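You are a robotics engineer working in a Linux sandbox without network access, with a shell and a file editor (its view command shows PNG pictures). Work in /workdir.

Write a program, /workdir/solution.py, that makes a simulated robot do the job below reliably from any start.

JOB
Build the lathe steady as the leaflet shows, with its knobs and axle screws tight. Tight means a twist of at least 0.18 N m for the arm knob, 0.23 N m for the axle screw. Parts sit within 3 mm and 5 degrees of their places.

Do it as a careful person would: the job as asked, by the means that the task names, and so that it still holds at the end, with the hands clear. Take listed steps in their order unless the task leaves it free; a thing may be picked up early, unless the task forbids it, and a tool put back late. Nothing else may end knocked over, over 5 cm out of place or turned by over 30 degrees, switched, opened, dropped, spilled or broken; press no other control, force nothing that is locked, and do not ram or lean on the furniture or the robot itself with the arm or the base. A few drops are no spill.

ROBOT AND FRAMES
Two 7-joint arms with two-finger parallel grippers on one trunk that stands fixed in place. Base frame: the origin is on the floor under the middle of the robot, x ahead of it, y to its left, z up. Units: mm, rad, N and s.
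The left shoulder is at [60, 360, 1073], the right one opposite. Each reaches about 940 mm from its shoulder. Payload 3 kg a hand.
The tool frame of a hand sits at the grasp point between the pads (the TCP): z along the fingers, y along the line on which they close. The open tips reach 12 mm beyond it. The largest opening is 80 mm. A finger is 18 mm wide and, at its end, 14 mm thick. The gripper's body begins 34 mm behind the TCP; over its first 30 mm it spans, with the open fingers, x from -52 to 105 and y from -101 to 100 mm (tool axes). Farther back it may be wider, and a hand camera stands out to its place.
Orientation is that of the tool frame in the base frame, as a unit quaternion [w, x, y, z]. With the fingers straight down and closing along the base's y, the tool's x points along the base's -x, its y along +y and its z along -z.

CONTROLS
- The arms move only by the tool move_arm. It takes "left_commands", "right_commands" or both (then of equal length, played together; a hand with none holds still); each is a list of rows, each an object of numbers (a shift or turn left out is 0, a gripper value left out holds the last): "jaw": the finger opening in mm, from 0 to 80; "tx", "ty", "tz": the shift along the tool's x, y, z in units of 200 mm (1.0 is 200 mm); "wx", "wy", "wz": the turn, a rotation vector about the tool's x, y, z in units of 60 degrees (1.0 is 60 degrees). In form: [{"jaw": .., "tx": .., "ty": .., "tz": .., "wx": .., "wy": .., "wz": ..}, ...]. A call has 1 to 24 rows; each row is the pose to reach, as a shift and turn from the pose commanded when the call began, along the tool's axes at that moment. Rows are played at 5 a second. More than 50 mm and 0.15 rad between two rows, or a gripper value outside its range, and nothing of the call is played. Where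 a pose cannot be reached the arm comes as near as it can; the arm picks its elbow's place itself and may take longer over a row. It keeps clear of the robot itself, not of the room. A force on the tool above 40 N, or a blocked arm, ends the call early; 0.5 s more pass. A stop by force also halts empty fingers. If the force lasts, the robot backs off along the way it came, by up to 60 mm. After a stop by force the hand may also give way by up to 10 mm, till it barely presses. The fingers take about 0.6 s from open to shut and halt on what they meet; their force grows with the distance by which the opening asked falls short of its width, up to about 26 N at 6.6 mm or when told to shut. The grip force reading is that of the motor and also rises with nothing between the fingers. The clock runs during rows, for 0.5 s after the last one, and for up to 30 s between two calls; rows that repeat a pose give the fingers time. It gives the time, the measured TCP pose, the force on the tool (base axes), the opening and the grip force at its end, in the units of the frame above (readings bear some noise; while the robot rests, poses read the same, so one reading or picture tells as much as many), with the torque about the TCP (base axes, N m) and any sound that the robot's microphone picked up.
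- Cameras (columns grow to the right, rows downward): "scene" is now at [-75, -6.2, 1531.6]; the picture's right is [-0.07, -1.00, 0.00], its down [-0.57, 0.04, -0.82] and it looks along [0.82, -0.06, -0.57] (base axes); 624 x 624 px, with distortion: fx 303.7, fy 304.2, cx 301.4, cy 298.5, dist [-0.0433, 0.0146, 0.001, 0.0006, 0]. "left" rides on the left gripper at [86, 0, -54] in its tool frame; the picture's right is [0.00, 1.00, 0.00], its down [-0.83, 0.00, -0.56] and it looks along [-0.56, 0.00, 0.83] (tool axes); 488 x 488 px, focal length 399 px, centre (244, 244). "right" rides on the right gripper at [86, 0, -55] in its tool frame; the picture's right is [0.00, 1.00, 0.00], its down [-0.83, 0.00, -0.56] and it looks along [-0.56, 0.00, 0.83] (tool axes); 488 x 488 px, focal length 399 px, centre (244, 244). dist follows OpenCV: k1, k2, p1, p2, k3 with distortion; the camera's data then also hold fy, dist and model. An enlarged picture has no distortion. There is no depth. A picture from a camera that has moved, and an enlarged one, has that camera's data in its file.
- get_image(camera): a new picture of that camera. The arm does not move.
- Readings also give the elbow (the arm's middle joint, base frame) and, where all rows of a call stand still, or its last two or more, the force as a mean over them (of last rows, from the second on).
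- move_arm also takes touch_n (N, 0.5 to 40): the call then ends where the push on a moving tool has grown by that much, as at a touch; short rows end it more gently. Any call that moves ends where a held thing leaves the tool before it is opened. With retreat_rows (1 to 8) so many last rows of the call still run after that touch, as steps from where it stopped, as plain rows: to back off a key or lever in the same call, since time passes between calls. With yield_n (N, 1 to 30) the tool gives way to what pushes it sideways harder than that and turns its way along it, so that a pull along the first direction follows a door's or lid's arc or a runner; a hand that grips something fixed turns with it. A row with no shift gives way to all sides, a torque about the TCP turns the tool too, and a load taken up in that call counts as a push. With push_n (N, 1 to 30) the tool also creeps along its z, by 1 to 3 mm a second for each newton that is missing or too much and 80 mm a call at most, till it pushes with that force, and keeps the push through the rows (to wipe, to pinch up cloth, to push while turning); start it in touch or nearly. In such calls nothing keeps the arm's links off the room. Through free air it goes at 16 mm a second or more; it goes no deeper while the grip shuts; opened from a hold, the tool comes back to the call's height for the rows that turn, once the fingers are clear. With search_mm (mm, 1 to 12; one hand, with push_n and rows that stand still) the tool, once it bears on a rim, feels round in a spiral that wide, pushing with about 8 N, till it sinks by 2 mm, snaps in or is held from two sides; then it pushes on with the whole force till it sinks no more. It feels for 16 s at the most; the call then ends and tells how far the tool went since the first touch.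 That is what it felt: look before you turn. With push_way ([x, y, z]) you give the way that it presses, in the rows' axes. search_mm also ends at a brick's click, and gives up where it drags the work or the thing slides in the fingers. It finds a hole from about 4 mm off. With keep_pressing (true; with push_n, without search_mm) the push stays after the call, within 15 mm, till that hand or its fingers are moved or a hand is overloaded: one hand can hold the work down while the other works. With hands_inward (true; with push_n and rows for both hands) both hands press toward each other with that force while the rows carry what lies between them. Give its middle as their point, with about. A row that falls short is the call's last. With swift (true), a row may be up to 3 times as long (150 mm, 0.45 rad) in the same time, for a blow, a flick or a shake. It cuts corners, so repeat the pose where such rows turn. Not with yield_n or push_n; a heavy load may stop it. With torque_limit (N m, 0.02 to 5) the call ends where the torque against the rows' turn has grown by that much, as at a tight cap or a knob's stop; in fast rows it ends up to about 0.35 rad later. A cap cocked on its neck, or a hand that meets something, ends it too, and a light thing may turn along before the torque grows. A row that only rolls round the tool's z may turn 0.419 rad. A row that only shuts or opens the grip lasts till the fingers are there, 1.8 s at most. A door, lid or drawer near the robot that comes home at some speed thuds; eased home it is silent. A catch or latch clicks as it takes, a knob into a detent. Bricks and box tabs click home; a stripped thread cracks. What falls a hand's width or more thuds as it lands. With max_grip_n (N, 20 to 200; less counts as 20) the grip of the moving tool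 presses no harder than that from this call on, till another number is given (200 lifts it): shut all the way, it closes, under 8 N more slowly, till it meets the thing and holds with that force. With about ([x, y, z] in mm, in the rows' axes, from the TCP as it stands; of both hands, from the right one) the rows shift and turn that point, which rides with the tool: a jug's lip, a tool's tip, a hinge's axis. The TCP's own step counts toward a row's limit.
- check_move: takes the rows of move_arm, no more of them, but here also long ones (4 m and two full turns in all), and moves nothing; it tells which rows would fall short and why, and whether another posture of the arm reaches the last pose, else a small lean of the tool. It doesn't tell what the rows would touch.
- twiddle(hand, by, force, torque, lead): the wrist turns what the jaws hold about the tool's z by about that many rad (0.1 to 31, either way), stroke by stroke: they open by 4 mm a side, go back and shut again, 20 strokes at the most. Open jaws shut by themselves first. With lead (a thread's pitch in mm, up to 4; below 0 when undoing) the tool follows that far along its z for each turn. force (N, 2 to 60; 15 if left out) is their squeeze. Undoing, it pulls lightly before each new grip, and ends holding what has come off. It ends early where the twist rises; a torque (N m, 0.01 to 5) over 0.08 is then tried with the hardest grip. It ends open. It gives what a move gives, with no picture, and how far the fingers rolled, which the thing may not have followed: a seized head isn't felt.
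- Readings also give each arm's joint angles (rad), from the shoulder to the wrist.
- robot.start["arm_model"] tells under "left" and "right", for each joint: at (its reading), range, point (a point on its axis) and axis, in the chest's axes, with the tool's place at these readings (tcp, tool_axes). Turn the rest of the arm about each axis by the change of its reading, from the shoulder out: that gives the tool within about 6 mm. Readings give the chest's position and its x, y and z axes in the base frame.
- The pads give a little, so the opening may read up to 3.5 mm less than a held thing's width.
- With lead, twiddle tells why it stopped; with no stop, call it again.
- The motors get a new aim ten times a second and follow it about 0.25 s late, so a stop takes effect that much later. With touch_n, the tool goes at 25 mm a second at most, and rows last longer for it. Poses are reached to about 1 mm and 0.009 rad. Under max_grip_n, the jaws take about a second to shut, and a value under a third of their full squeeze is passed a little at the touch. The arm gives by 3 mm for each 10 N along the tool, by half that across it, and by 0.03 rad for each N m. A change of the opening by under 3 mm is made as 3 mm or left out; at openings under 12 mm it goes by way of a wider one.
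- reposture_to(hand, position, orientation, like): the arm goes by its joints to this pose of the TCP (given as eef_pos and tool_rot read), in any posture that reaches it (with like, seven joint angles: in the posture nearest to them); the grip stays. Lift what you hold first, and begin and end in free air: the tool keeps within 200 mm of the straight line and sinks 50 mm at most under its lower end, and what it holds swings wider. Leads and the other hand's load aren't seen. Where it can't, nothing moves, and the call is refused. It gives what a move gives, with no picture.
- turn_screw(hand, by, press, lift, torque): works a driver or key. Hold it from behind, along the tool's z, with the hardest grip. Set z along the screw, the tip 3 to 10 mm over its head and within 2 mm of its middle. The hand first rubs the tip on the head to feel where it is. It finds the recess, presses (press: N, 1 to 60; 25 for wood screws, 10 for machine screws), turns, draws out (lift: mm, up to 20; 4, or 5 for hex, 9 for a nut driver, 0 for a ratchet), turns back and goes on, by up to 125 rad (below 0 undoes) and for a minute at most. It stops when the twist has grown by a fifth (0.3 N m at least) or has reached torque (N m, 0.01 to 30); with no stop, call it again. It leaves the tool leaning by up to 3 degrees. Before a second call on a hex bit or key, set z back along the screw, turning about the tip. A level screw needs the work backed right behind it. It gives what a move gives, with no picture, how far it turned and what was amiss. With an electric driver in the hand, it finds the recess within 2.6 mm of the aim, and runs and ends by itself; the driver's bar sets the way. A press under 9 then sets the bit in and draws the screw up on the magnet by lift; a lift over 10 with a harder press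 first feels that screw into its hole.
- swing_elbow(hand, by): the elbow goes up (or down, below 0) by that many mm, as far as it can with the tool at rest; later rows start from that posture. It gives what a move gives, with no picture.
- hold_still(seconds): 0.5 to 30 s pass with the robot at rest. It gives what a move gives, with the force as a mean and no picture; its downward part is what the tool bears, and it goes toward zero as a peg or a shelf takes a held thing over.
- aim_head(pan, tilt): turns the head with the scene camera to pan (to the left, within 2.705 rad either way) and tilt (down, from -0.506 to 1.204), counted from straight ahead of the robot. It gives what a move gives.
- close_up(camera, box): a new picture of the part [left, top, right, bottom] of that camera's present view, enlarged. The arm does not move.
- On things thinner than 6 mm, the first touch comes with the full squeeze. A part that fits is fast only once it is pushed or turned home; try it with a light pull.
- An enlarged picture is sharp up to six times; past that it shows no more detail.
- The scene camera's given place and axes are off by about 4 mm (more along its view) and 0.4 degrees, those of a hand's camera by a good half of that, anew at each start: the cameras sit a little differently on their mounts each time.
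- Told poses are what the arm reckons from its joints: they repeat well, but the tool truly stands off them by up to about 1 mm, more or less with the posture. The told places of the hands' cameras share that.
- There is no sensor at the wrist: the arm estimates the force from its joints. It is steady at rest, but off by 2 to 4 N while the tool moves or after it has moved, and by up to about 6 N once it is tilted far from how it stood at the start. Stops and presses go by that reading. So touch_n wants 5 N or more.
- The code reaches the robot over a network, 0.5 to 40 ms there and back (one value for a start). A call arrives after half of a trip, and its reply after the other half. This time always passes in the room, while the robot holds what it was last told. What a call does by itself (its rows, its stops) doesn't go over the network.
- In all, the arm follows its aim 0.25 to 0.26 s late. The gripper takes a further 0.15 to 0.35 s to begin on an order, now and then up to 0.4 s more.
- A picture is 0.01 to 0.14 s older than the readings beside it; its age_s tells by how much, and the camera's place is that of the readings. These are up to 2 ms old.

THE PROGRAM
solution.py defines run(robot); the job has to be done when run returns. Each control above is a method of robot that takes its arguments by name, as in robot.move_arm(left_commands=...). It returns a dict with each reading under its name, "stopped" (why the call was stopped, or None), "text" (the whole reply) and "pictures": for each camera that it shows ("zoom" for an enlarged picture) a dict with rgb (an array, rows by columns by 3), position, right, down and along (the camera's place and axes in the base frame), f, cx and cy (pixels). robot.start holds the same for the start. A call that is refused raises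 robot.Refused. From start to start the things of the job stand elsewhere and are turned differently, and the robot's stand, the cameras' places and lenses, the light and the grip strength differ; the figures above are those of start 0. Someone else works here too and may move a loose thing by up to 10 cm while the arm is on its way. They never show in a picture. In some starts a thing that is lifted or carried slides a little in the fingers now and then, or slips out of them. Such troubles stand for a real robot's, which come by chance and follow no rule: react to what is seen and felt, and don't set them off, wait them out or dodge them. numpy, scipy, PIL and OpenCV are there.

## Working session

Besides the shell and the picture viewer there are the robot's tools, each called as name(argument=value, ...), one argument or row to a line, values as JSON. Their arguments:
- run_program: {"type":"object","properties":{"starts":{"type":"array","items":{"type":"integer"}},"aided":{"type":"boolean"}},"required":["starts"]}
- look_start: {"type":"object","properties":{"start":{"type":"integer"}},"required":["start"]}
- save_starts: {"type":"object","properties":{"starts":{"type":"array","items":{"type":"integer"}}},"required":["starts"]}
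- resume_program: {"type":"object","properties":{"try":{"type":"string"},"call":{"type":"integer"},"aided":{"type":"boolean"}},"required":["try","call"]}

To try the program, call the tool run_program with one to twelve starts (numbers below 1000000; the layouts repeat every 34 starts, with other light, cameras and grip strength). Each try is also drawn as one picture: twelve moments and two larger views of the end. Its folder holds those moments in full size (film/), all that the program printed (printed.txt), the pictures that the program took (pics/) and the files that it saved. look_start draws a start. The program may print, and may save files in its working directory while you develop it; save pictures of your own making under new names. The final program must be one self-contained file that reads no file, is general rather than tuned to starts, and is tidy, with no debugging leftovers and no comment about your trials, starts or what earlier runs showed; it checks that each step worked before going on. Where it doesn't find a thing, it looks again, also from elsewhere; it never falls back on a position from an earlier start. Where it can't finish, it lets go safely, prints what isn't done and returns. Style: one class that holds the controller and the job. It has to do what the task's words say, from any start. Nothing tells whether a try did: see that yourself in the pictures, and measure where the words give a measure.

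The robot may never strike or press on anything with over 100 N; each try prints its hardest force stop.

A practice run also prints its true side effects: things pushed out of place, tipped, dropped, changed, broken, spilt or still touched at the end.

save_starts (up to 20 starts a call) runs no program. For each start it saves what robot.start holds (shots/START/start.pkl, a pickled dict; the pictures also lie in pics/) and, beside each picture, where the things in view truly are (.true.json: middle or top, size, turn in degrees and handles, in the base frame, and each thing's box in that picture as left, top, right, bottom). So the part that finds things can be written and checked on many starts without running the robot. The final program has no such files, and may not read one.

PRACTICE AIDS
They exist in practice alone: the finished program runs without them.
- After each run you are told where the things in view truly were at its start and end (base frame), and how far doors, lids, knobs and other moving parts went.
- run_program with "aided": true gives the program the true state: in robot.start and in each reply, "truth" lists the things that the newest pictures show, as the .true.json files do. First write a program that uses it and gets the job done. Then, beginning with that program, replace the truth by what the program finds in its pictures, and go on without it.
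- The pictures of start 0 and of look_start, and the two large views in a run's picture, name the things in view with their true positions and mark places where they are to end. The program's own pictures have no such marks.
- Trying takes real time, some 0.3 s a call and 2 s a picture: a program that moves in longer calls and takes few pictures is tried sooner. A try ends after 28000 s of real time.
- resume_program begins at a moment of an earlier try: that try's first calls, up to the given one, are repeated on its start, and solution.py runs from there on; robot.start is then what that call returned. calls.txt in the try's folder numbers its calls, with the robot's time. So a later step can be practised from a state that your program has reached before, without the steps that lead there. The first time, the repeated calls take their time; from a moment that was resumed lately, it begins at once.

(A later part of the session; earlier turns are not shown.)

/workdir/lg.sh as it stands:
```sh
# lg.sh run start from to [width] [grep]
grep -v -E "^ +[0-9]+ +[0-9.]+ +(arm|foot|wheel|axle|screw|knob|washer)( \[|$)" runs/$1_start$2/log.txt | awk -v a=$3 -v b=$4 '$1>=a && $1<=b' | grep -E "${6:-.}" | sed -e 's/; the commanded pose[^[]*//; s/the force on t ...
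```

```bash
cd /workdir && sed -n 780,1110p src/g_ctrl.py
```

```text
        hand = stance.hand
        self.set_jaw(hand, stance.opening)
        back = deg(60) * np.floor((ROLL_RANGE - 0.1 - SIDES[hand] * (self.roll(hand) - ROLL_MIDDLE)) / deg(60))
        yaw = attitude(self.tool(hand))[0]
        self.move(hand, [{"wz": float(-a / deg(60))} for a in np.linspace(0, back, int(back / 0.4) + 2)[1:]])
        self.glide(hand, tool_pose(spot, yaw + back))
        self.set_jaw(hand, 0)

    def tighten_knob(self, index):
        """Runs a knob down in long strokes till the twist rises, then has it drawn tight."""
        seat = seat_of("knob", index, self.fitted)
        stance = self.grip_seated("knob", index)
        hand, rise, tight = stance.hand, (self.fitted["knob", index] - seat)[2, 3], False
        try:
            for _ in range(16):
                before = self.roll(hand)
                stopped = self.stroke(hand, 0.4 if rise > 2 else 0.25, torque_limit=0.26 if rise > 2 else 0.18)
                rise = max(0.0, rise - PITCH * abs(self.roll(hand) - before) / (2 * np.pi))
                if stopped:
                    reply = self.call("twiddle", hand=hand, by=0.8, torque=KNOB_TORQUE, lead=PITCH)
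                    tight = "torque asked" in (reply["stopped"] or "")
                    if tight:
                        break
                self.wind_back(stance, apply(self.ring @ seat, stance.grip.tool[:3, 3] + UP * rise))
        finally:
            self.fitted["knob", index] = shifted(seat, UP * rise * (not tight))
            self.set_jaw(hand, stance.opening)
            self.withdraw(hand)
        if not tight:
            raise RuntimeError("the knob did not draw tight")
        self.tight.add(("knob", index))
        self.confirm(hand, "knob", index)
        if (self.fitted["knob", index] - seat)[2, 3] > 2.5:
            self.tight.remove(("knob", index))
            raise RuntimeError("the knob is not down on its washer")

    def ease_knob(self, index):
        """Undoes a knob far enough to free its arm, unless the ring turns along with it."""
        self.resets.append((index, True))
        stance = self.grip_seated("knob", index)
        hand, before = stance.hand, bearing(self.ring[:3, 0])
        self.tight.remove(("knob", index))
        self.move(hand, [{"wz": -angle / 60} for angle in range(3, 25, 3)])
        self.see_ring(hand)
        if abs(wrap(bearing(self.ring[:3, 0]) - before)) < deg(10):
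            self.move(hand, [{"wz": -angle / 60, "tz": -PITCH * angle / 360 / 200} for angle in range(12, 97, 12)])
        self.set_jaw(hand, stance.opening)
        self.withdraw(hand)
        self.confirm(hand, "knob", index)

    def start_screw(self, index):
        """Runs a screw in between the fingertips, leaving the tightening to the key."""
        seat = seat_of("screw", index, self.fitted)
        stance = self.grip_seated("screw", index)
        hand, rise, stops = stance.hand, THREAD_START["screw"], 0
        self.snug.add(("screw", index))
        for count in range(8):
            if count:
                self.wind_back(stance, apply(self.ring @ seat, stance.grip.tool[:3, 3] + UP * rise))
            before = self.roll(hand)
            stops = stops + 1 if self.stroke(hand, **({"torque_limit": 0.26} if count else {"push_n": 5})) else 0
            rise = max(0.0, rise - PITCH * abs(self.roll(hand) - before) / (2 * np.pi))
            if stops == 2 or rise < 0.3:
                break
        self.fitted["screw", index] = shifted(seat, UP * rise)
        self.set_jaw(hand, stance.opening)
        self.withdraw(hand)
        self.confirm(hand, "screw", index)

    def take_key(self):
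        """Draws the key out of its block, with the fingers along its shaft."""
        hand, grip = "right", key_grip(self.key.pose)
        for look in (True, False):
            tool = within_reach(hand, self.key.pose, grip.part, KEY_GRIP, 5)
            if look:
                self.travel(hand, shifted(tool, -tool[:3, 2] * HOVER), 45)
                self.see_key(hand)
        self.seize(self.key, Bag(hand=hand, grip=grip, opening=45), tool, -tool[:3, 2])
        self.key.stowed = False
        if self.withdraw(hand, 62, -tool[:3, 2]):
            raise RuntimeError("the key did not come out")

    def head_of(self, index, ring):
        return apply(ring @ self.fitted["screw", index], UP * MODELS["screw"].height)

    def tighten_screw(self, index):
        """Drives a screw home with the key."""
        if self.held is None:
            self.take_key()
        hand, seat = self.held.hand, seat_of("screw", index, self.fitted)
        for _ in range(6):
            head = self.head_of(index, self.ring)
            yaw = bearing(head - SHOULDERS[hand]) + deg(45)
            self.travel(hand, tool_pose(head + UP * (KEY_GRIP + 35), yaw))
            self.see_held()
            if tilt_of(self.tool(hand) @ self.held.part) > deg(3):
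                raise RuntimeError("the key has swung in the fingers")
            head = self.head_of(index, self.seat_in(self.see_ring(hand), "screw", index))
            tool = tool_pose(head, yaw)
            tool = shifted(tool, head - apply(tool, self.held.part[:3, 3]))
            if self.lower(hand, shifted(tool, UP * 6), 6.0, ((14, 8), (0, 3))) > 3:
                raise RuntimeError("the key was stopped above the screw")
            reply = self.call("turn_screw", hand=hand, by=60.0, press=10.0, lift=5.0, torque=SCREW_TORQUE)
            rise = max(0.0, (self.fitted["screw", index] - seat)[2, 3] - PITCH * reply.get("turned", 0) / (2 * np.pi))
            self.fitted["screw", index] = shifted(seat, UP * rise)
            self.free_key(index)
            if "twist" in (reply["stopped"] or ""):
                self.tight.add(("screw", index))
                return
        raise RuntimeError("the screw did not draw tight")

    def free_key(self, index):
        """Eases the key out of a screw's socket, in which it jams unless it stands upright and free of twist."""
        held, level = self.held, self.head_of(index, self.ring)[2]
        key = self.tool(held.hand) @ held.part
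        tip, straight = np.r_[key[:2, 3], min(key[2, 3], level - 3)], held.grip.part
        held.part = shifted(straight, (held.part - straight)[:3] @ [0, 0, KEY_GRIP, 1])
        for rounds in range(1, 4):
            upright = level_pose(tip, bearing(key[:3, 0]) + deg(3))
            sways = [heading(row * np.pi / 3) * deg(0.8) * rounds + UP * deg(3) * np.sin(row * np.pi / 2) for row in range(18)]
            frames = [shifted(turned(upright, sway, tip), UP * 0.7 * row) for row, sway in enumerate(sways)]
            self.play(held.hand, [upright @ inverse(held.part)] * 2 + [frame @ inverse(held.part) for frame in frames])
            self.glide(held.hand, shifted(upright, UP * 30) @ inverse(held.part), 8, settle=2)
            found = self.sight_ring(held.hand)
            if found.match > 0.45 and np.linalg.norm((self.head_of(index, found.pose) - tip)[:2]) < 6:
                self.ring = found.pose
                return
            self.lower(held.hand, upright @ inverse(held.part), 6.0, ((8, 5), (0, 2)))
        self.withdraw(held.hand)

    def key_turn(self):
        """How far the key, as it last stood in its block, is turned from how it stood at first."""
        return wrap(bearing(self.key.pose[:3, 0]) - self.key.yaw, np.pi)

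    def return_key(self, stance=None):
        """Puts the key back into its block, turned as it was. One that has fallen is brought there by a planned stance."""
        held, self.attempt = self.held, stance and stance.tool
        yaw = bearing((stance.tool @ stance.grip.part)[:3, 0]) if stance else bearing(self.key.pose[:3, 0]) - self.key_turn()
        hand, stand = held.hand, key_stand(self.board, yaw)

        def aim(frame):
            tool = within_reach(hand, shifted(frame, UP * 2), held.part, KEY_DEPTH - 2, 2.5)
            return tool, (tool @ held.part)[:3, 2]

        for shift in (0, 5, -5, 10, -10) if stance else (0, 0, 0, 0):  # in a grip on its shaft it swings unseen
            tool, up = aim(stand)
            self.travel(hand, shifted(tool, up * 75))
            self.see_held()
            board = fit([self.look(hand)], MODELS["board"].layers[2:], self.board, [1, 1, 0, 0, 0, 0], 2).pose
            tool, up = aim(shifted(key_stand(board, yaw), heading(bearing(tool[:3, 2])) * shift))
            if self.peck(hand, tool, KEY_DEPTH - 2, 1.1, up) and (self.tool(hand) - tool)[:3, 3] @ up > 8:
                self.move(hand, [{}] * 12, push_n=8, push_way=(-up @ tool[:3, :3]).tolist())
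            height = (self.tool(hand) - tool)[:3, 3] @ up
            if height < 12:
                self.forget(held.thing)
                self.key.pose, self.key.stowed = stand, True
                self.release(stance.opening if stance else 45, -tool[:3, 2])
                self.see_key(hand)
                return
            self.withdraw(hand, 62 - min(height, 45), up)
        raise RuntimeError("the key would not go into its block")

    def see_key(self, hand):
        """Corrects the key's pose in its block from where a hand is."""
        found = fit_key([self.look(hand)], self.board, self.key.pose)
        self.key.stowed = found.match > 0.4
        if not self.key.stowed:
            raise RuntimeError("the key is not in its block")
        self.key.pose = found.pose

    # ------------------------------------------------------------ the job

    def standing_in(self, solids):
        """The loose parts that reach into some solids."""
        mask = build_up(np.zeros(MAP_SIZE, np.float32), solids)
        return [thing for thing in self.loose if height_at(mask, apply(thing.pose, MODELS[thing.kind].skin)).any()]

    def hemmed_in(self, ring):
        """The loose parts that would be hard to take beside the finished steady."""
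        parts = [Bag(kind=kind, pose=ring @ seat_of(kind, index, {})) for kind in ORDER for index in range(COUNTS[kind])]
        room = margins(build_up(self.bench, solids_of([Bag(kind="ring", pose=ring), *parts])))
        return [thing for thing in self.standing_in(self.reserved(ring)) if self.pick_cost(thing, grips(thing.kind, True), room) > 8]

    def ring_goal(self):
        """The best pose for the ring, with the solids that it passes on the way there."""
        fixed, choices = build_up(self.bench, solids_of([self.key])), []
        for cost, goal in ring_places(self.ring, self.home, self.board)[:80]:
            lane = [placed(blend(self.ring, goal, share), solid) for share in (0, 0.33, 0.67, 1) for solid in RING_LANE]
            if fixed[build_up(np.zeros(MAP_SIZE, np.float32), lane) > 0].max() < self.board[2, 3] + 1:
                choices.append(Bag(cost=cost + 0.7 * len(self.standing_in(lane)), goal=goal, lane=lane))
        if not choices:
            raise RuntimeError("the ring has no room to move")
        return cheapest(choices).goal, cheapest(choices).lane

    def place_ring(self):
        """Clears the room that the steady needs, and slides the ring a little if a seat is out of reach."""
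        for _ in range(12):
            goal, lane = (self.ring, []) if ring_cost(self.ring, 798) < 99 else self.ring_goal()
            blockers = self.standing_in(lane) + (self.hemmed_in(goal) if len(self.fitted) < 2 else [])
            plan = next(filter(None, (self.plan_clearing(thing, lane + self.reserved(goal)) for thing in blockers)), None)
            if plan:
                self.shift(plan)
            elif not lane:
                return
            elif self.standing_in(lane):
                raise RuntimeError("a part is in the ring's way")
            else:
                self.slide_ring(goal)
        raise RuntimeError("the ring could not be brought within reach")

    def slide_ring(self, goal):
        """Draws the ring over the mat to a pose, gripping it by its band."""
        def ways(hand, ring):
            _, *around = solids_of([*self.steady(ring), *self.loose, self.key])
            return stances(hand, ring[None], choices, margins(build_up(self.bench, around)), 0.0, self.bias)

        choices = ring_grips()
        plan = cheapest(plan for hand in HANDS for plan in pairings(ways(hand, self.ring), ways(hand, goal)))
        if not plan:
            raise RuntimeError("the ring cannot be gripped")
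        stance, hand, self.attempt = plan.pick, plan.pick.hand, plan.pick.tool
        self.travel(hand, shifted(stance.tool, UP * HOVER), stance.opening)
        self.see_ring(hand)
        self.seize(Bag(kind="ring"), stance, self.ring @ stance.grip.tool)
        start, self.held = self.ring, None
        stopped = self.play(hand, [blend(start, goal, share) @ stance.grip.tool for share in np.linspace(0, 1, 16)[1:]], touch_n=25)
        end = self.tool(hand) @ stance.grip.part
        self.ring = level_pose(np.r_[end[:2, 3], start[2, 3]], bearing(end[:3, 0]))
        self.set_jaw(hand, stance.opening)
        self.withdraw(hand)
        self.see_ring(hand)
        if stopped:
            raise RuntimeError("the ring met something")

    def regroup(self):
        """After a setback: frees the hands and looks again at the ring and at the place where it happened."""
        for hand in HANDS:
            if self.tool(hand)[2, 3] < BENCH_LEVEL + 150:
                self.withdraw(hand)
            self.untangle(hand)
        if self.table is None:
            return
        self.feel_grip()
        if self.held and self.held.thing is self.key:
            self.return_key()
        elif self.held:
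            self.set_down(self.held.origin)
        stations = self.review(*[frame for frame in (self.ring, self.attempt, self.taken) if frame is not None])
        found = fit(sum(stations, []), assembly(self.fitted), self.ring, [5, 5, 0, 0, 0, 0.05], 10, slack=SLACK)
        if found.match > 0.45:
            self.ring = found.pose
        else:
            self.seek_ring()
        if self.unchecked:
            self.confirm(*self.unchecked)
        self.take_stock(stations)

    def persist(self, step, *arguments):
        """Carries out a step, and tries again after a setback."""
        for _ in range(14):
            try:
                if self.unsure:
                    self.regroup()
                self.unsure, self.attempt = False, None
                return step(*arguments)
            except (*SETBACKS, self.robot.Refused) as setback:
                print("Setback:", setback)
                self.unsure = True
                self.flops = [] if self.attempt is None else [*self.flops, self.attempt]
        raise RuntimeError("too many setbacks")

    def next_step(self):
        """The first step of the leaflet that is still to do, with its arguments."""
        for kind, index in self.fitted:
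            if kind == "arm" and self.misplaced(index):
                return (self.ease_knob if ("knob", index) in self.tight else self.centre_arm), index
            if kind == "knob" and (kind, index) not in self.tight:
                return self.tighten_knob, index
            if kind == "screw" and (kind, index) not in self.snug:
                return self.start_screw, index
        for kind in ORDER:
            if sum(key[0] == kind for key in self.fitted) < COUNTS[kind]:
                return self.add, kind
        if not self.held and not self.key.stowed:
            return self.add, "key"
        for index in range(len(STUDS)):
            if ("screw", index) not in self.tight:
                return self.tighten_screw, index
        if self.held or abs(self.key_turn()) > deg(15):
            return (self.return_key if self.held else self.take_key,)
        return None

    def build(self):
        self.persist(self.get_bearings)
        for _ in range(90):
            if self.next_step():
                self.persist(self.advance)

    def advance(self):
        if self.next_step():
            step, *arguments = self.next_step()
            step(*arguments)

    def wind_up(self):
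        """Puts back what is still held and takes the hands away."""
        if self.held:
            self.persist(self.regroup)
        for hand in HANDS:
            self.travel(hand, PARKED[hand], 80)

    def undone(self):
        wanted = [(kind, index) for kind in ORDER for index in range(COUNTS[kind])]
        return ([f"{kind} {index + 1} is not mounted" for kind, index in wanted if (kind, index) not in self.fitted]
                + [f"{kind} {index + 1} is not tight" for kind, index in self.fitted
                   if kind in THREAD_START and (kind, index) not in self.tight]
                + ["the key is not in its block"] * bool(self.key and not self.key.stowed))


def run(robot):
    builder = Builder(robot)
    for stage in (builder.build, builder.wind_up):
        try:
            stage()
        except (*SETBACKS, robot.Refused) as trouble:
            print("Giving up:", trouble)
    print("Not done: " + "; ".join(builder.undone()) if builder.undone() else "The lathe steady is built.")
```

run_program(
  starts=[84,104,79,77],
)

```text
start 84: the program ran to its end; ended at 1722 s after 875 calls; force stops 0; side effects: none; picture: runs/035_start84/film.png
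truly, at the start (base frame, mm): steady ring middle [755.0, -50.0, 772.0], turned -90.0 degrees; steady foot middle [811.0, 254.0, 764.0], turned -82.0 degrees; slotted arm middle [693.0, 395.0, 746.0], turned 4.0 degrees; clamp washer middle [821.0, 153.0, 753.0], turned -108.0 degrees; brass axle middle [816.0, -414.0, 764.0], turned 28.0 degrees; steady wheel middle [645.0, -463.0, 754.0], turned -142.0 degrees; slotted arm middle [695.0, 275.0, 755.0], turned -90.0 degrees; clamp washer middle [773.0, 164.0, 753.0], turned -76.0 degrees; brass axle middle [854.0, -268.0, 764.0], turned -155.0 degrees; steady wheel middle [717.0, -300.0, 758.0], turned 44.0 degrees; slotted arm middle [755.0, 275.0, 755.0], turned -90.0 degrees; clamp washer middle [592.0, 292.0, 750.0], turned 5.0 degrees; brass axle middle [703.0, -477.0, 755.0], turned 176.0 degrees; steady wheel middle [763.0, -503.0, 749.0], turned -53.0 degrees; arm knob middle [860.0, 277.0, 760.0], turned -89.0 degrees; axle screw middle [855.0, -459.0, 750.0], turned -107.0 degrees
truly, at the end (base frame, mm): steady ring middle [711.0, -43.0, 772.0], turned -66.0 degrees; steady foot middle [661.0, 68.0, 782.0], turned 24.0 degrees; slotted arm middle [753.0, -134.0, 773.0], turned -65.0 degrees; steady wheel middle [675.0, -50.0, 793.0], turned 5.0 degrees; slotted arm middle [630.0, -46.0, 773.0], turned 174.0 degrees; steady wheel middle [741.0, -19.0, 793.0], turned 28.0 degrees; slotted arm middle [767.0, 17.0, 773.0], turned 55.0 degrees; clamp washer middle [760.0, -149.0, 783.0], turned -138.0 degrees; steady wheel middle [735.0, -93.0, 793.0], turned -21.0 degrees; arm knob middle [613.0, -44.0, 799.0], turned -31.0 degrees; arm knob middle [777.0, 30.0, 799.0], turned 27.0 degrees; arm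 knob middle [760.0, -149.0, 799.0], turned -32.0 degrees; tee handle hex key middle [863.0, -340.0, 810.0], turned -90.0 degrees; buffing cloth middle [778.0, -609.0, 759.0], its own corners [[666.0, -633.0, 741.0], [773.0, -630.0, 741.0], [901.0, -531.0, 741.0], [759.0, -664.0, 762.0]], 20% lying open
The lathe steady is built.

start 104: the program ran to its end; ended at 1791 s after 893 calls; force stops 0; side effects: none; picture: runs/035_start104/film.png
truly, at the start (base frame, mm): steady ring middle [755.0, -50.0, 772.0], turned -90.0 degrees; steady foot middle [821.0, 335.0, 764.0], turned 110.0 degrees; slotted arm middle [633.0, 260.0, 755.0], turned -84.0 degrees; clamp washer middle [708.0, 155.0, 753.0], turned -73.0 degrees; brass axle middle [607.0, -479.0, 755.0], turned 169.0 degrees; steady wheel middle [614.0, -279.0, 758.0], turned -40.0 degrees; slotted arm middle [666.0, 378.0, 746.0], turned -171.0 degrees; clamp washer middle [789.0, 118.0, 753.0], turned 170.0 degrees; brass axle middle [818.0, -340.0, 764.0], turned -8.0 degrees; steady wheel middle [788.0, -463.0, 754.0], turned -162.0 degrees; slotted arm middle [755.0, 275.0, 755.0], turned -90.0 degrees; clamp washer middle [907.0, 283.0, 753.0], turned -116.0 degrees; brass axle middle [688.0, -439.0, 764.0], turned -110.0 degrees; steady wheel middle [811.0, -275.0, 758.0], turned -75.0 degrees; arm knob middle [808.0, 174.0, 760.0], turned 146.0 degrees; axle screw middle [640.0, -384.0, 755.0], turned -70.0 degrees
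truly, at the end (base frame, mm): steady ring middle [713.0, -50.0, 772.0], turned -66.0 degrees; steady foot middle [664.0, 61.0, 782.0], turned -156.0 degrees; slotted arm middle [632.0, -52.0, 773.0], turned 173.0 degrees; clamp washer middle [780.0, 22.0, 783.0], turned -65.0 degrees; steady wheel middle [677.0, -56.0, 793.0], turned -23.0 degrees; slotted arm middle [754.0, -141.0, 773.0], turned -66.0 degrees; clamp washer middle [615.0, -50.0, 783.0], turned -158.0 degrees; steady wheel middle [742.0, -28.0, 793.0], turned -15.0 degrees; slotted arm middle [769.0, 8.0, 773.0], turned 54.0 degrees; clamp washer middle [760.0, -156.0, 783.0], turned -111.0 degrees; steady wheel middle [735.0, -99.0, 793.0], turned -35.0 degrees; arm knob middle [615.0, -50.0, 799.0], turned -32.0 degrees; axle screw middle [677.0, -57.0, 789.0], turned -118.0 degrees; arm knob middle [780.0, 23.0, 799.0], turned -162.0 degrees; axle screw middle [743.0, -28.0, 789.0], turned -27.0 degrees; arm knob middle [760.0, -157.0, 799.0], turned -33.0 degrees
Setback: the knob is not where it was
The lathe steady is built.

start 79: the program ran to its end; ended at 2145 s after 1096 calls; force stops 0; side effects: none; picture: runs/035_start79/film.png
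truly, at the start (base frame, mm): steady ring middle [755.0, -101.0, 772.0], turned -90.0 degrees; steady foot middle [678.0, 322.0, 755.0], turned 4.0 degrees; slotted arm middle [635.0, 225.0, 755.0], turned -90.0 degrees; clamp washer middle [879.0, 92.0, 753.0], turned -86.0 degrees; brass axle middle [733.0, -499.0, 764.0], turned -165.0 degrees; steady wheel middle [659.0, -541.0, 749.0], turned 168.0 degrees; slotted arm middle [695.0, 225.0, 755.0], turned -90.0 degrees; clamp washer middle [685.0, 74.0, 753.0], turned -122.0 degrees; brass axle middle [704.0, -355.0, 764.0], turned -148.0 degrees; steady wheel middle [653.0, -336.0, 758.0], turned 42.0 degrees; slotted arm middle [755.0, 225.0, 755.0], turned -90.0 degrees; clamp washer middle [595.0, -75.0, 751.0], turned 113.0 degrees; brass axle middle [843.0, -516.0, 755.0], turned 66.0 degrees; steady wheel middle [620.0, -422.0, 758.0], turned -178.0 degrees; arm knob middle [823.0, 312.0, 753.0], turned -12.0 degrees; axle screw middle [665.0, -435.0, 755.0], turned -60.0 degrees
truly, at the end (base frame, mm): steady ring middle [720.0, -121.0, 772.0], turned -68.0 degrees; steady foot middle [674.0, -8.0, 782.0], turned 22.0 degrees; slotted arm middle [757.0, -212.0, 773.0], turned -68.0 degrees; steady wheel middle [740.0, -170.0, 793.0], turned 151.0 degrees; slotted arm middle [778.0, -63.0, 773.0], turned 52.0 degrees; clamp washer middle [764.0, -230.0, 783.0], turned -161.0 degrees; steady wheel middle [751.0, -98.0, 793.0], turned 42.0 degrees; slotted arm middle [640.0, -121.0, 773.0], turned 172.0 degrees; steady wheel middle [684.0, -127.0, 793.0], turned -34.0 degrees; arm knob middle [764.0, -229.0, 799.0], turned -41.0 degrees; arm knob middle [622.0, -119.0, 799.0], turned -40.0 degrees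; arm knob middle [788.0, -51.0, 799.0], turned 82.0 degrees; axle screw middle [740.0, -171.0, 789.0], turned -92.0 degrees; tee handle hex key middle [863.0, -389.0, 810.0], turned 90.0 degrees
Setback: the foot is not where it was
Setback: the key has swung in the fingers
Setback: the key is not in its block
The lathe steady is built.

start 77: the program ran to its end; ended at 2126 s after 1012 calls; force stops 0; side effects: none; picture: runs/035_start77/film.png
truly, at the start (base frame, mm): steady ring middle [755.0, -50.0, 772.0], turned -90.0 degrees; steady foot middle [815.0, 275.0, 764.0], turned -90.0 degrees; slotted arm middle [610.0, 288.0, 755.0], turned 90.0 degrees; clamp washer middle [829.0, 152.0, 753.0], turned 1.0 degrees; brass axle middle [812.0, -349.0, 764.0], turned 40.0 degrees; steady wheel middle [650.0, -286.0, 758.0], turned -34.0 degrees; slotted arm middle [695.0, 275.0, 755.0], turned -90.0 degrees; clamp washer middle [639.0, 124.0, 753.0], turned 78.0 degrees; brass axle middle [663.0, -483.0, 755.0], turned -147.0 degrees; steady wheel middle [749.0, -269.0, 758.0], turned 163.0 degrees; slotted arm middle [754.0, 315.0, 755.0], turned -73.0 degrees; clamp washer middle [755.0, 165.0, 753.0], turned -90.0 degrees; brass axle middle [763.0, -374.0, 764.0], turned -86.0 degrees; steady wheel middle [825.0, -440.0, 758.0], turned 35.0 degrees; arm knob middle [868.0, 332.0, 760.0], turned 3.0 degrees; axle screw middle [688.0, -439.0, 755.0], turned -19.0 degrees
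truly, at the end (base frame, mm): steady ring middle [703.0, -37.0, 772.0], turned -67.0 degrees; steady foot middle [656.0, 75.0, 782.0], turned 23.0 degrees; slotted arm middle [742.0, -129.0, 773.0], turned -67.0 degrees; clamp washer middle [605.0, -35.0, 783.0], turned -31.0 degrees; steady wheel middle [666.0, -43.0, 793.0], turned -11.0 degrees; slotted arm middle [622.0, -37.0, 773.0], turned 173.0 degrees; clamp washer middle [749.0, -144.0, 783.0], turned 11.0 degrees; brass axle middle [666.0, -43.0, 788.0], turned -141.0 degrees; steady wheel middle [725.0, -87.0, 793.0], turned 171.0 degrees; slotted arm middle [761.0, 21.0, 773.0], turned 53.0 degrees; clamp washer middle [771.0, 34.0, 783.0], turned -126.0 degrees; steady wheel middle [734.0, -14.0, 793.0], turned 75.0 degrees; arm knob middle [771.0, 34.0, 799.0], turned 144.0 degrees; axle screw middle [725.0, -87.0, 789.0], turned 176.0 degrees; arm knob middle [605.0, -35.0, 799.0], turned 86.0 degrees; arm knob middle [748.0, -144.0, 799.0], turned -43.0 degrees
Setback: the axle is not where it was
The lathe steady is built.
```

```bash
cd /workdir && grep -n '!!' runs/035_start79/log.txt | cut -c1-160; grep -E "^ *[0-9]+ +[0-9.]+ +stock" runs/035_start79/log.txt | head -2 | cut -c1-250; n=$(grep '!!' runs/035_start79/log.txt | grep swung | awk '{print $1}'); ./lg.sh 035 79 $((n-30)) 1200 210 | head -120
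```

```text
33:  81  161.4   !! pick RuntimeError('the foot is not where it was') 
565: 909 1729.8  !! tighten_screw RuntimeError('the key has swung in the fingers') 
595: 954 1787.5   !! return_key RuntimeError('the key is not in its block') 
  49   64.6  stock: ring [ 755.  -112.8  749. ] tilt0.0>0 yaw-90.0 key [ 865.4 -389.3  753. ] tilt2.5>-142 yaw90.0 missing {}
 106  188.6  stock: ring [ 724.2 -129.   748.9] tilt0.0>-35 yaw-63.5 key [ 865.4 -389.6  753. ] tilt2.6>-152 yaw89.7 missing {}
 881 1677.3 shut 8.3
 886 1686.2 shut 8.3
 891 1696.2 shut 8.3
 896 1705.3 shut 8.8
 900 1712.1 fit sight_ring d [-0.36 0.32 -0.02] r [0.5] match 0.81/967 of 
 900 1712.1 fit seat_in d [0.16 0.12 0. ] r [-0. 0. 0.] match 0.74/243
 900 1712.1 fit see_seated d [0.2 0.02 0.44] r [0.3] match 0.69/62 of 
 900 1712.1 >tighten_screw 0
 900 1712.1 >take_key
 902 1716.1 fit_key [ 864.9 -389.7 752. ] tilt2.0>-117 yaw90.0 match 0.90/161
 905 1721.0 lower right off [-0.28 0.22 0.17] rot 0.1 F [-0.1, 2.3, 1.9] str 709
 906 1722.3 shut 19.8
 909 1729.8 fit see_held d [-18.43 -0.14 7.5 ] r [ 0. -10.9 0.4] match 0.63/190 of 32 62
 909 1729.8 !! tighten_screw RuntimeError('the key has swung in the fingers') 
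 909 1729.8 >regroup
 909 1729.8 >return_key
 911 1735.1 fit see_held d [-1.26 0.08 0.3 ] r [-0.1 -0.5 -0. ] match 0.74/168 of 
 912 1735.1 fit return_key d [ 0.1 -1.13 0. ] r [-0. -0. -0.] match 0.94/70
 915 1739.4 * {'touch_n': 6.0} [ 860.4 -393.4 910.4] yaw-89 lean11>78 F [-0.1, 2.9, 3.6] Tz 0.07 w 19.0 row 6: TOUCH
 915 1739.4 lower right off [-1.77 0.51 42.06] rot 0.2 F [-0.1, 2.9, 3.6] str 709
 918 1743.1 * {'touch_n': 6.0} [ 860.5 -392.2 910.5] yaw-89 lean11>78 F [-1.2, 3.4, 3.8] Tz 0.06 w 19.0 row 6: TOUCH
 918 1743.1 lower right off [-1.65 0.61 42.16] rot 0.2 F [-1.2, 3.4, 3.8] str 709
 921 1746.7 * {'touch_n': 6.0} [ 860.7 -395.3 910.7] yaw-89 lean11>78 F [-0.2, 2.3, 1.6] Tz 0.03 w 19.0 row 5: TOUCH
 921 1746.7 lower right off [-1.48 -0.29 42.36] rot 0.1 F [-0.2, 2.3, 1.6] str 709
 924 1750.4 * {'touch_n': 6.0} [ 859.4 -394.1 910.4] yaw-89 lean11>78 F [-0.3, 2.6, 4.9] Tz 0.17 w 19.0 row 5: TOUCH
 924 1750.4 lower right off [-1.67 -0.18 42.06] rot 0.2 F [-0.3, 2.6, 4.9] str 708
 927 1753.5 * {'touch_n': 6.0} [ 861.2 -393.7 910.7] yaw-89 lean11>75 F [-1.1, 1.9, 1.9] Tz 0.09 w 19.0 row 4: TOUCH
 927 1753.5 lower right off [-2.07 0.19 42.36] rot 0.5 F [-1.1, 1.9, 1.9] str 710
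 930 1757.2 * {'touch_n': 6.0} [ 860.2 -391.7 910.4] yaw-89 lean11>79 F [-0.8, 1.9, 2.0] Tz 0.09 w 19.0 row 6: TOUCH
 930 1757.2 lower right off [-1.94 0.01 42.06] rot 0.3 F [-0.8, 1.9, 2.0] str 709
 933 1761.0 * {'touch_n': 6.0} [ 860.5 -396.2 910.5] yaw-89 lean11>79 F [-0.4, 2.4, 2.8] Tz 0.02 w 19.0 row 5: TOUCH
 933 1761.0 lower right off [-1.7 -0.09 42.16] rot 0.3 F [-0.4, 2.4, 2.8] str 709
 937 1764.9 fit see_held d [-0.01 0.04 -0.04] r [-0. -0. -0.] match 0.73/168 of 
 938 1764.9 fit return_key d [-0.16 -0.96 0. ] r [-0. -0. -0.] match 0.91/68
 941 1768.6 * {'touch_n': 6.0} [ 860.1 -392.4 910.7] yaw-89 lean11>80 F [-1.0, 1.5, 2.1] Tz 0.15 w 19.0 row 3: TOUCH
 941 1768.6 lower right off [-1.83 1.35 42.4 ] rot 0.7 F [-1.0, 1.5, 2.1] str 709
 944 1772.5 * {'touch_n': 6.0} [ 859.9 -392.6 910.6] yaw-89 lean11>77 F [-0.6, 2.3, 2.6] Tz 0.17 w 19.0 row 6: TOUCH
 944 1772.5 lower right off [-2.02 0.05 42.3 ] rot 0.1 F [-0.6, 2.3, 2.6] str 709
 947 1776.5 * {'touch_n': 6.0} [ 860.3 -394.5 910.2] yaw-89 lean11>77 F [-1.3, 1.9, 3.1] Tz -0.02 w 19.0 row 7: TOUCH
 947 1776.5 lower right off [-1.65 0.35 41.9 ] rot 0.3 F [-1.3, 1.9, 3.1] str 709
 948 1777.8 * {} [ 860.2 -394.4 919.3] yaw-89 lean11>77 F [-0.2, 1.5, 1.3] Tz -0.05 w 0.0 row 3: the held thing left the tool
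 951 1783.8 lower right off [-0.44 0.76 -0.8 ] rot 0.2 F [-0.9, 1.8, 1.5] str 708
 954 1787.5 fit_key [ 865.7 -388.9 750.9] tilt2.3>-115 yaw89.8 match 0.30/159
 954 1787.5 !! return_key RuntimeError('the key is not in its block') 
 954 1787.5 >regroup
 974 1815.5 fit fit_board d [ 0.36 -0.25 -0. ] r [ 0. 0. -0.] match 0.86/1954
 974 1815.5 fit regroup d [ 0.07 0.31 -0. ] r [-0. 0. 0.] match 0.74/4534
 974 1815.5 fit_key [ 864.1 -390.1 751.1] tilt2.9>19 yaw89.2 match 0.35/382
 974 1815.5 stock: ring [ 721.8 -130.2 749.4] tilt0.0>-42 yaw-68.7 key [ 865.3 -389.6 751. ] tilt0.0>0 yaw89.9 missing {}
 974 1815.5 key [ 780 -451 779] t99 m0.73;
 974 1815.5 >add key
 974 1815.5 <plan PLAN idx None cost 11.6 | key [ 769.7 -395.2 788.8] tilt99.4>-79 yaw10.4 m0.73 | pick right [ 779.3 -447.1 790.1] yaw100 lean1>169 g(-99, 90)[ 0. -9.9 51.9] open21 | put right [ 640.6 -552.1 7
 976 1841.1 seen key [ 767.5 -400.2 776.1] tilt86.0>-77 yaw11.8 m0.28 d [-0.07 -5.15 0.62]
 980 1848.3 lower right off [-0.04 -0.01 -0.99] rot 0.3 F [0.0, 1.5, 2.0] str 645
 981 1849.6 shut 4.7
 982 1851.8 <pick True 
 984 1854.7 fit see_held d [ 9.12 0.11 -24.11] r [ -0. -20.9 0.1] match 0.61/390 of 40 53 53 57 52 39 41 58 58 37 41 60
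 987 1860.3 lower right off [1.54 0.57 1.86] rot 0.5 F [1.8, 3.7, 6.9] str 566
 989 1864.2 <plan PLAN idx 0 cost 6.6 | key [ 683.3 -527.6 782. ] tilt106.5>-150 yaw119.9 m0.73 | pick right [ 629.2 -558.7 770.8] yaw29 lean43>29 g(-63, 90)[ 0. -6.9 63. ] open21 | put right [ 860.3 -394.5 816
 990 1865.9 * swing_elbow {'by': 300} [ 639.7 -553.5 813.5] yaw29 lean12>-148 F [-1.6, 1.2, 1.6] Tz 0.1 w 21.6 None ['right hand out of reach, approached as far as the arm can: row 1']
 992 1870.3 seen key [ 674. -529.6 786.3] tilt107.6>-147 yaw122.8 m0.14 d [-7.95 -3.62 3.18]
 992 1870.3 <pick False 
 992 1870.3 <plan PLAN idx 0 cost 8.5 | key [ 505.1 -622.9 744.5] tilt86.0>26 yaw-63.4 m0.73 | pick right [ 555.2 -595.4 756.8] yaw-157 lean26>-124 g(-63, 90)[ 0. -8.5 57.8] open21 | put right [ 859.3 -395.6 81
 995 1878.2 seen key [ 509.7 -628.8 745.9] tilt87.2>30 yaw-59.6 m0.37 d [ 2.87 -2.68 0.19]
 995 1878.2 <pick False 
 995 1878.2 <plan PLAN idx 0 cost 8.1 | key [ 687.5 -525.6 743.8] tilt86.0>-150 yaw119.9 m0.73 | pick right [ 631.6 -557.6 756.1] yaw30 lean32>28 g(-54, 90)[ 0. -7.7 65.1] open21 | put right [ 859.8 -395. 818. 
 998 1885.9 seen key [ 687. -525.5 743.5] tilt86.0>-150 yaw119.7 m0.64 d [-0.55 0.19 -0.37]
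1001 1891.0 lower right off [-0.15 -0.32 -0.09] rot 0.2 F [0.2, 2.4, 3.0] str 518
1002 1892.4 shut 4.7
1003 1894.5 <pick True 
1003 1894.5 >return_key right [ 859.8 -395. 818. ] yaw-135 lean54>44 g(-54, 90)[ 0. -7.7 65.1] open21
1006 1900.8 fit see_held d [-0.56 -0.26 -0.4 ] r [-0.4 -0.8 0.6] match 0.96/292 of 
1007 1900.8 fit return_key d [0. 0. 0.] r [0. 0. 0.] match 0.00/0
1010 1905.0 * {'touch_n': 6.0} [ 860. -395.1 857.6] yaw-134 lean55>45 F [1.7, 2.9, 3.3] Tz -0.03 w 4.7 row 5: TOUCH
1010 1905.0 lower right off [ 0.36 0.16 39.44] rot 0.4 F [1.7, 2.9, 3.3] str 655
1013 1908.9 * {'touch_n': 6.0} [ 860.5 -394.7 857.1] yaw-134 lean54>45 F [0.0, 2.9, 2.4] Tz -0.1 w 4.7 row 7: TOUCH
1013 1908.9 lower right off [ 0.09 -0.23 38.94] rot 0.2 F [0.0, 2.9, 2.4] str 655
1016 1913.1 * {'touch_n': 6.0} [ 859. -395.8 857.4] yaw-134 lean54>45 F [0.8, 2.1, 2.7] Tz -0.04 w 4.7 row 8: TOUCH
1016 1913.1 lower right off [ 0.12 0.25 39.24] rot 0.1 F [0.8, 2.1, 2.7] str 654
1019 1917.3 * {'touch_n': 6.0} [ 858.6 -394.6 857.3] yaw-134 lean54>45 F [0.5, 2.6, 2.6] Tz -0.16 w 4.7 row 8: TOUCH
1019 1917.3 lower right off [-0.25 -0.11 39.14] rot 0.1 F [0.5, 2.6, 2.6] str 654
1022 1921.4 * {'touch_n': 6.0} [ 860.8 -395.9 857.3] yaw-134 lean54>45 F [0.7, 3.0, 2.1] Tz -0.09 w 4.7 row 8: TOUCH
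1022 1921.4 lower right off [ 0.36 0.12 39.14] rot 0.1 F [0.7, 3.0, 2.1] str 655
1025 1925.4 * {'touch_n': 6.0} [ 861.2 -393.3 857.3] yaw-134 lean54>45 F [-1.2, 3.3, 2.9] Tz -0.22 w 4.7 row 7: TOUCH
1025 1925.4 lower right off [ 0.03 0.38 39.14] rot 0.3 F [-1.2, 3.3, 2.9] str 656
1028 1929.0 * {'touch_n': 6.0} [ 858.4 -397.6 857.5] yaw-134 lean54>45 F [0.9, 2.6, 2.9] Tz -0.02 w 4.7 row 6: TOUCH
1028 1929.0 lower right off [ 0.29 -0.76 39.34] rot 0.1 F [0.9, 2.6, 2.9] str 654
1032 1932.8 fit see_held d [-0. -0.03 -0.04] r [-0. -0. 0.1] match 0.96/292 of 
1033 1932.8 fit return_key d [-0.46 -0.61 0. ] r [ 0. -0. -0.] match 0.99/10
1037 1940.4 lower right off [ 0.01 -0.58 0.07] rot 0.2 F [1.0, 3.2, 1.8] str 657
1040 1943.9 fit_key [ 864.5 -390.9 753.4] tilt2.8>45 yaw-45.0 match 0.90/259
1040 1943.9 >tighten_screw 0
1040 1943.9 >take_key
1043 1948.8 fit_key [ 865.2 -390.9 752.6] tilt2.6>50 yaw-45.3 match 0.95/161
1046 1953.7 lower right off [0.6 0.1 0.78] rot 0.3 F [-1.1, 2.5, 2.2] str 714
1047 1955.0 shut 20.5
1050 1961.3 fit see_held d [ 1.03 -0.98 0.41] r [0.5 0.3 0.3] match 0.84/196 of 
1051 1961.3 fit sight_ring d [ 0.3 -0.41 0.02] r [-0.4] match 0.91/1009 of 
1051 1961.3 fit seat_in d [ 0.21 -0. 0. ] r [-0. 0. -0.] match 0.91/118
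1053 1965.2 lower right off [ 0.98 0.31 -0.11] rot 0.4 F [-1.1, 1.8, 1.8] str 617
1054 2027.8 * turn_screw {'by': 60.0, 'press': 10.0, 'lift': 5.0, 'torque': 0.33} [ 741. -169.5 911.4] yaw84 lean0>-106 F [0.1, 2.6, 1.8] Tz -0.02 w 19.5 the bit has found no recess ['turned: 0.0']
1054 2027.8 >free_key 0
1057 2033.9 fit sight_ring d [ 3.37 -2.46 0. ] r [0.9] match 0.88/1016 of 
1059 2036.2 fit see_held d [-0.16 1.18 -0.16] r [-0.6 -0. 0.2] match 0.83/194 of 
1060 2036.2 fit sight_ring d [-0.29 0.05 0.03] r [0.1] match 0.89/980 of 
1060 2036.2 fit seat_in d [ 0.28 -0.02 0. ] r [-0. 0. -0.] match 0.90/108
1062 2040.0 lower right off [-0.14 0.78 -0.38] rot 0.3 F [-0.7, 2.0, 0.7] str 621
1063 2055.0 * turn_screw {'by': 60.0, 'press': 10.0, 'lift': 5.0, 'torque': 0.33} [ 741.7 -171.7 911.2] yaw-11 lean0>129 F [0.3, 1.3, 3.5] Tz 0.11 w 19.8 the twist has grown ['turned: 0.367']
1063 2055.0 >free_key 0
1066 2061.0 fit sight_ring d [-0.25 -0.04 -0.01] r [-0.1] match 0.86/861 of 
1066 2061.0 >tighten_screw 1
1068 2064.8 fit see_held d [-1.23 1.13 -0.29] r [-0.6 -0.7 0.3] match 0.84/190 of 
1069 2064.8 fit sight_ring d [-0.56 0.49 0.01] r [0.1] match 0.87/797 of 
1069 2064.8 fit seat_in d [-0.74 0.2 0. ] r [ 0. -0. 0.] match 0.86/100
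1071 2068.7 lower right off [ 0.08 -0.54 0.61] rot 0.2 F [-0.2, 0.8, 1.3] str 652
1072 2087.7 * turn_screw {'by': 60.0, 'press': 10.0, 'lift': 5.0, 'torque': 0.33} [ 751. -101.1 911.7] yaw49 lean1>83 F [0.7, 0.4, 2.6] Tz 0.1 w 19.8 the twist has grown ['turned: 0.07']
1072 2087.7 >free_key 1
1075 2093.7 fit sight_ring d [ 0.4 -0.16 0.01] r [-0.] match 0.86/846 of 
1075 2093.7 >tighten_screw 2
1077 2095.7 fit see_held d [-0.68 -1.21 0.16] r [ 0.6 -0.3 0.3] match 0.83/193 of 
```

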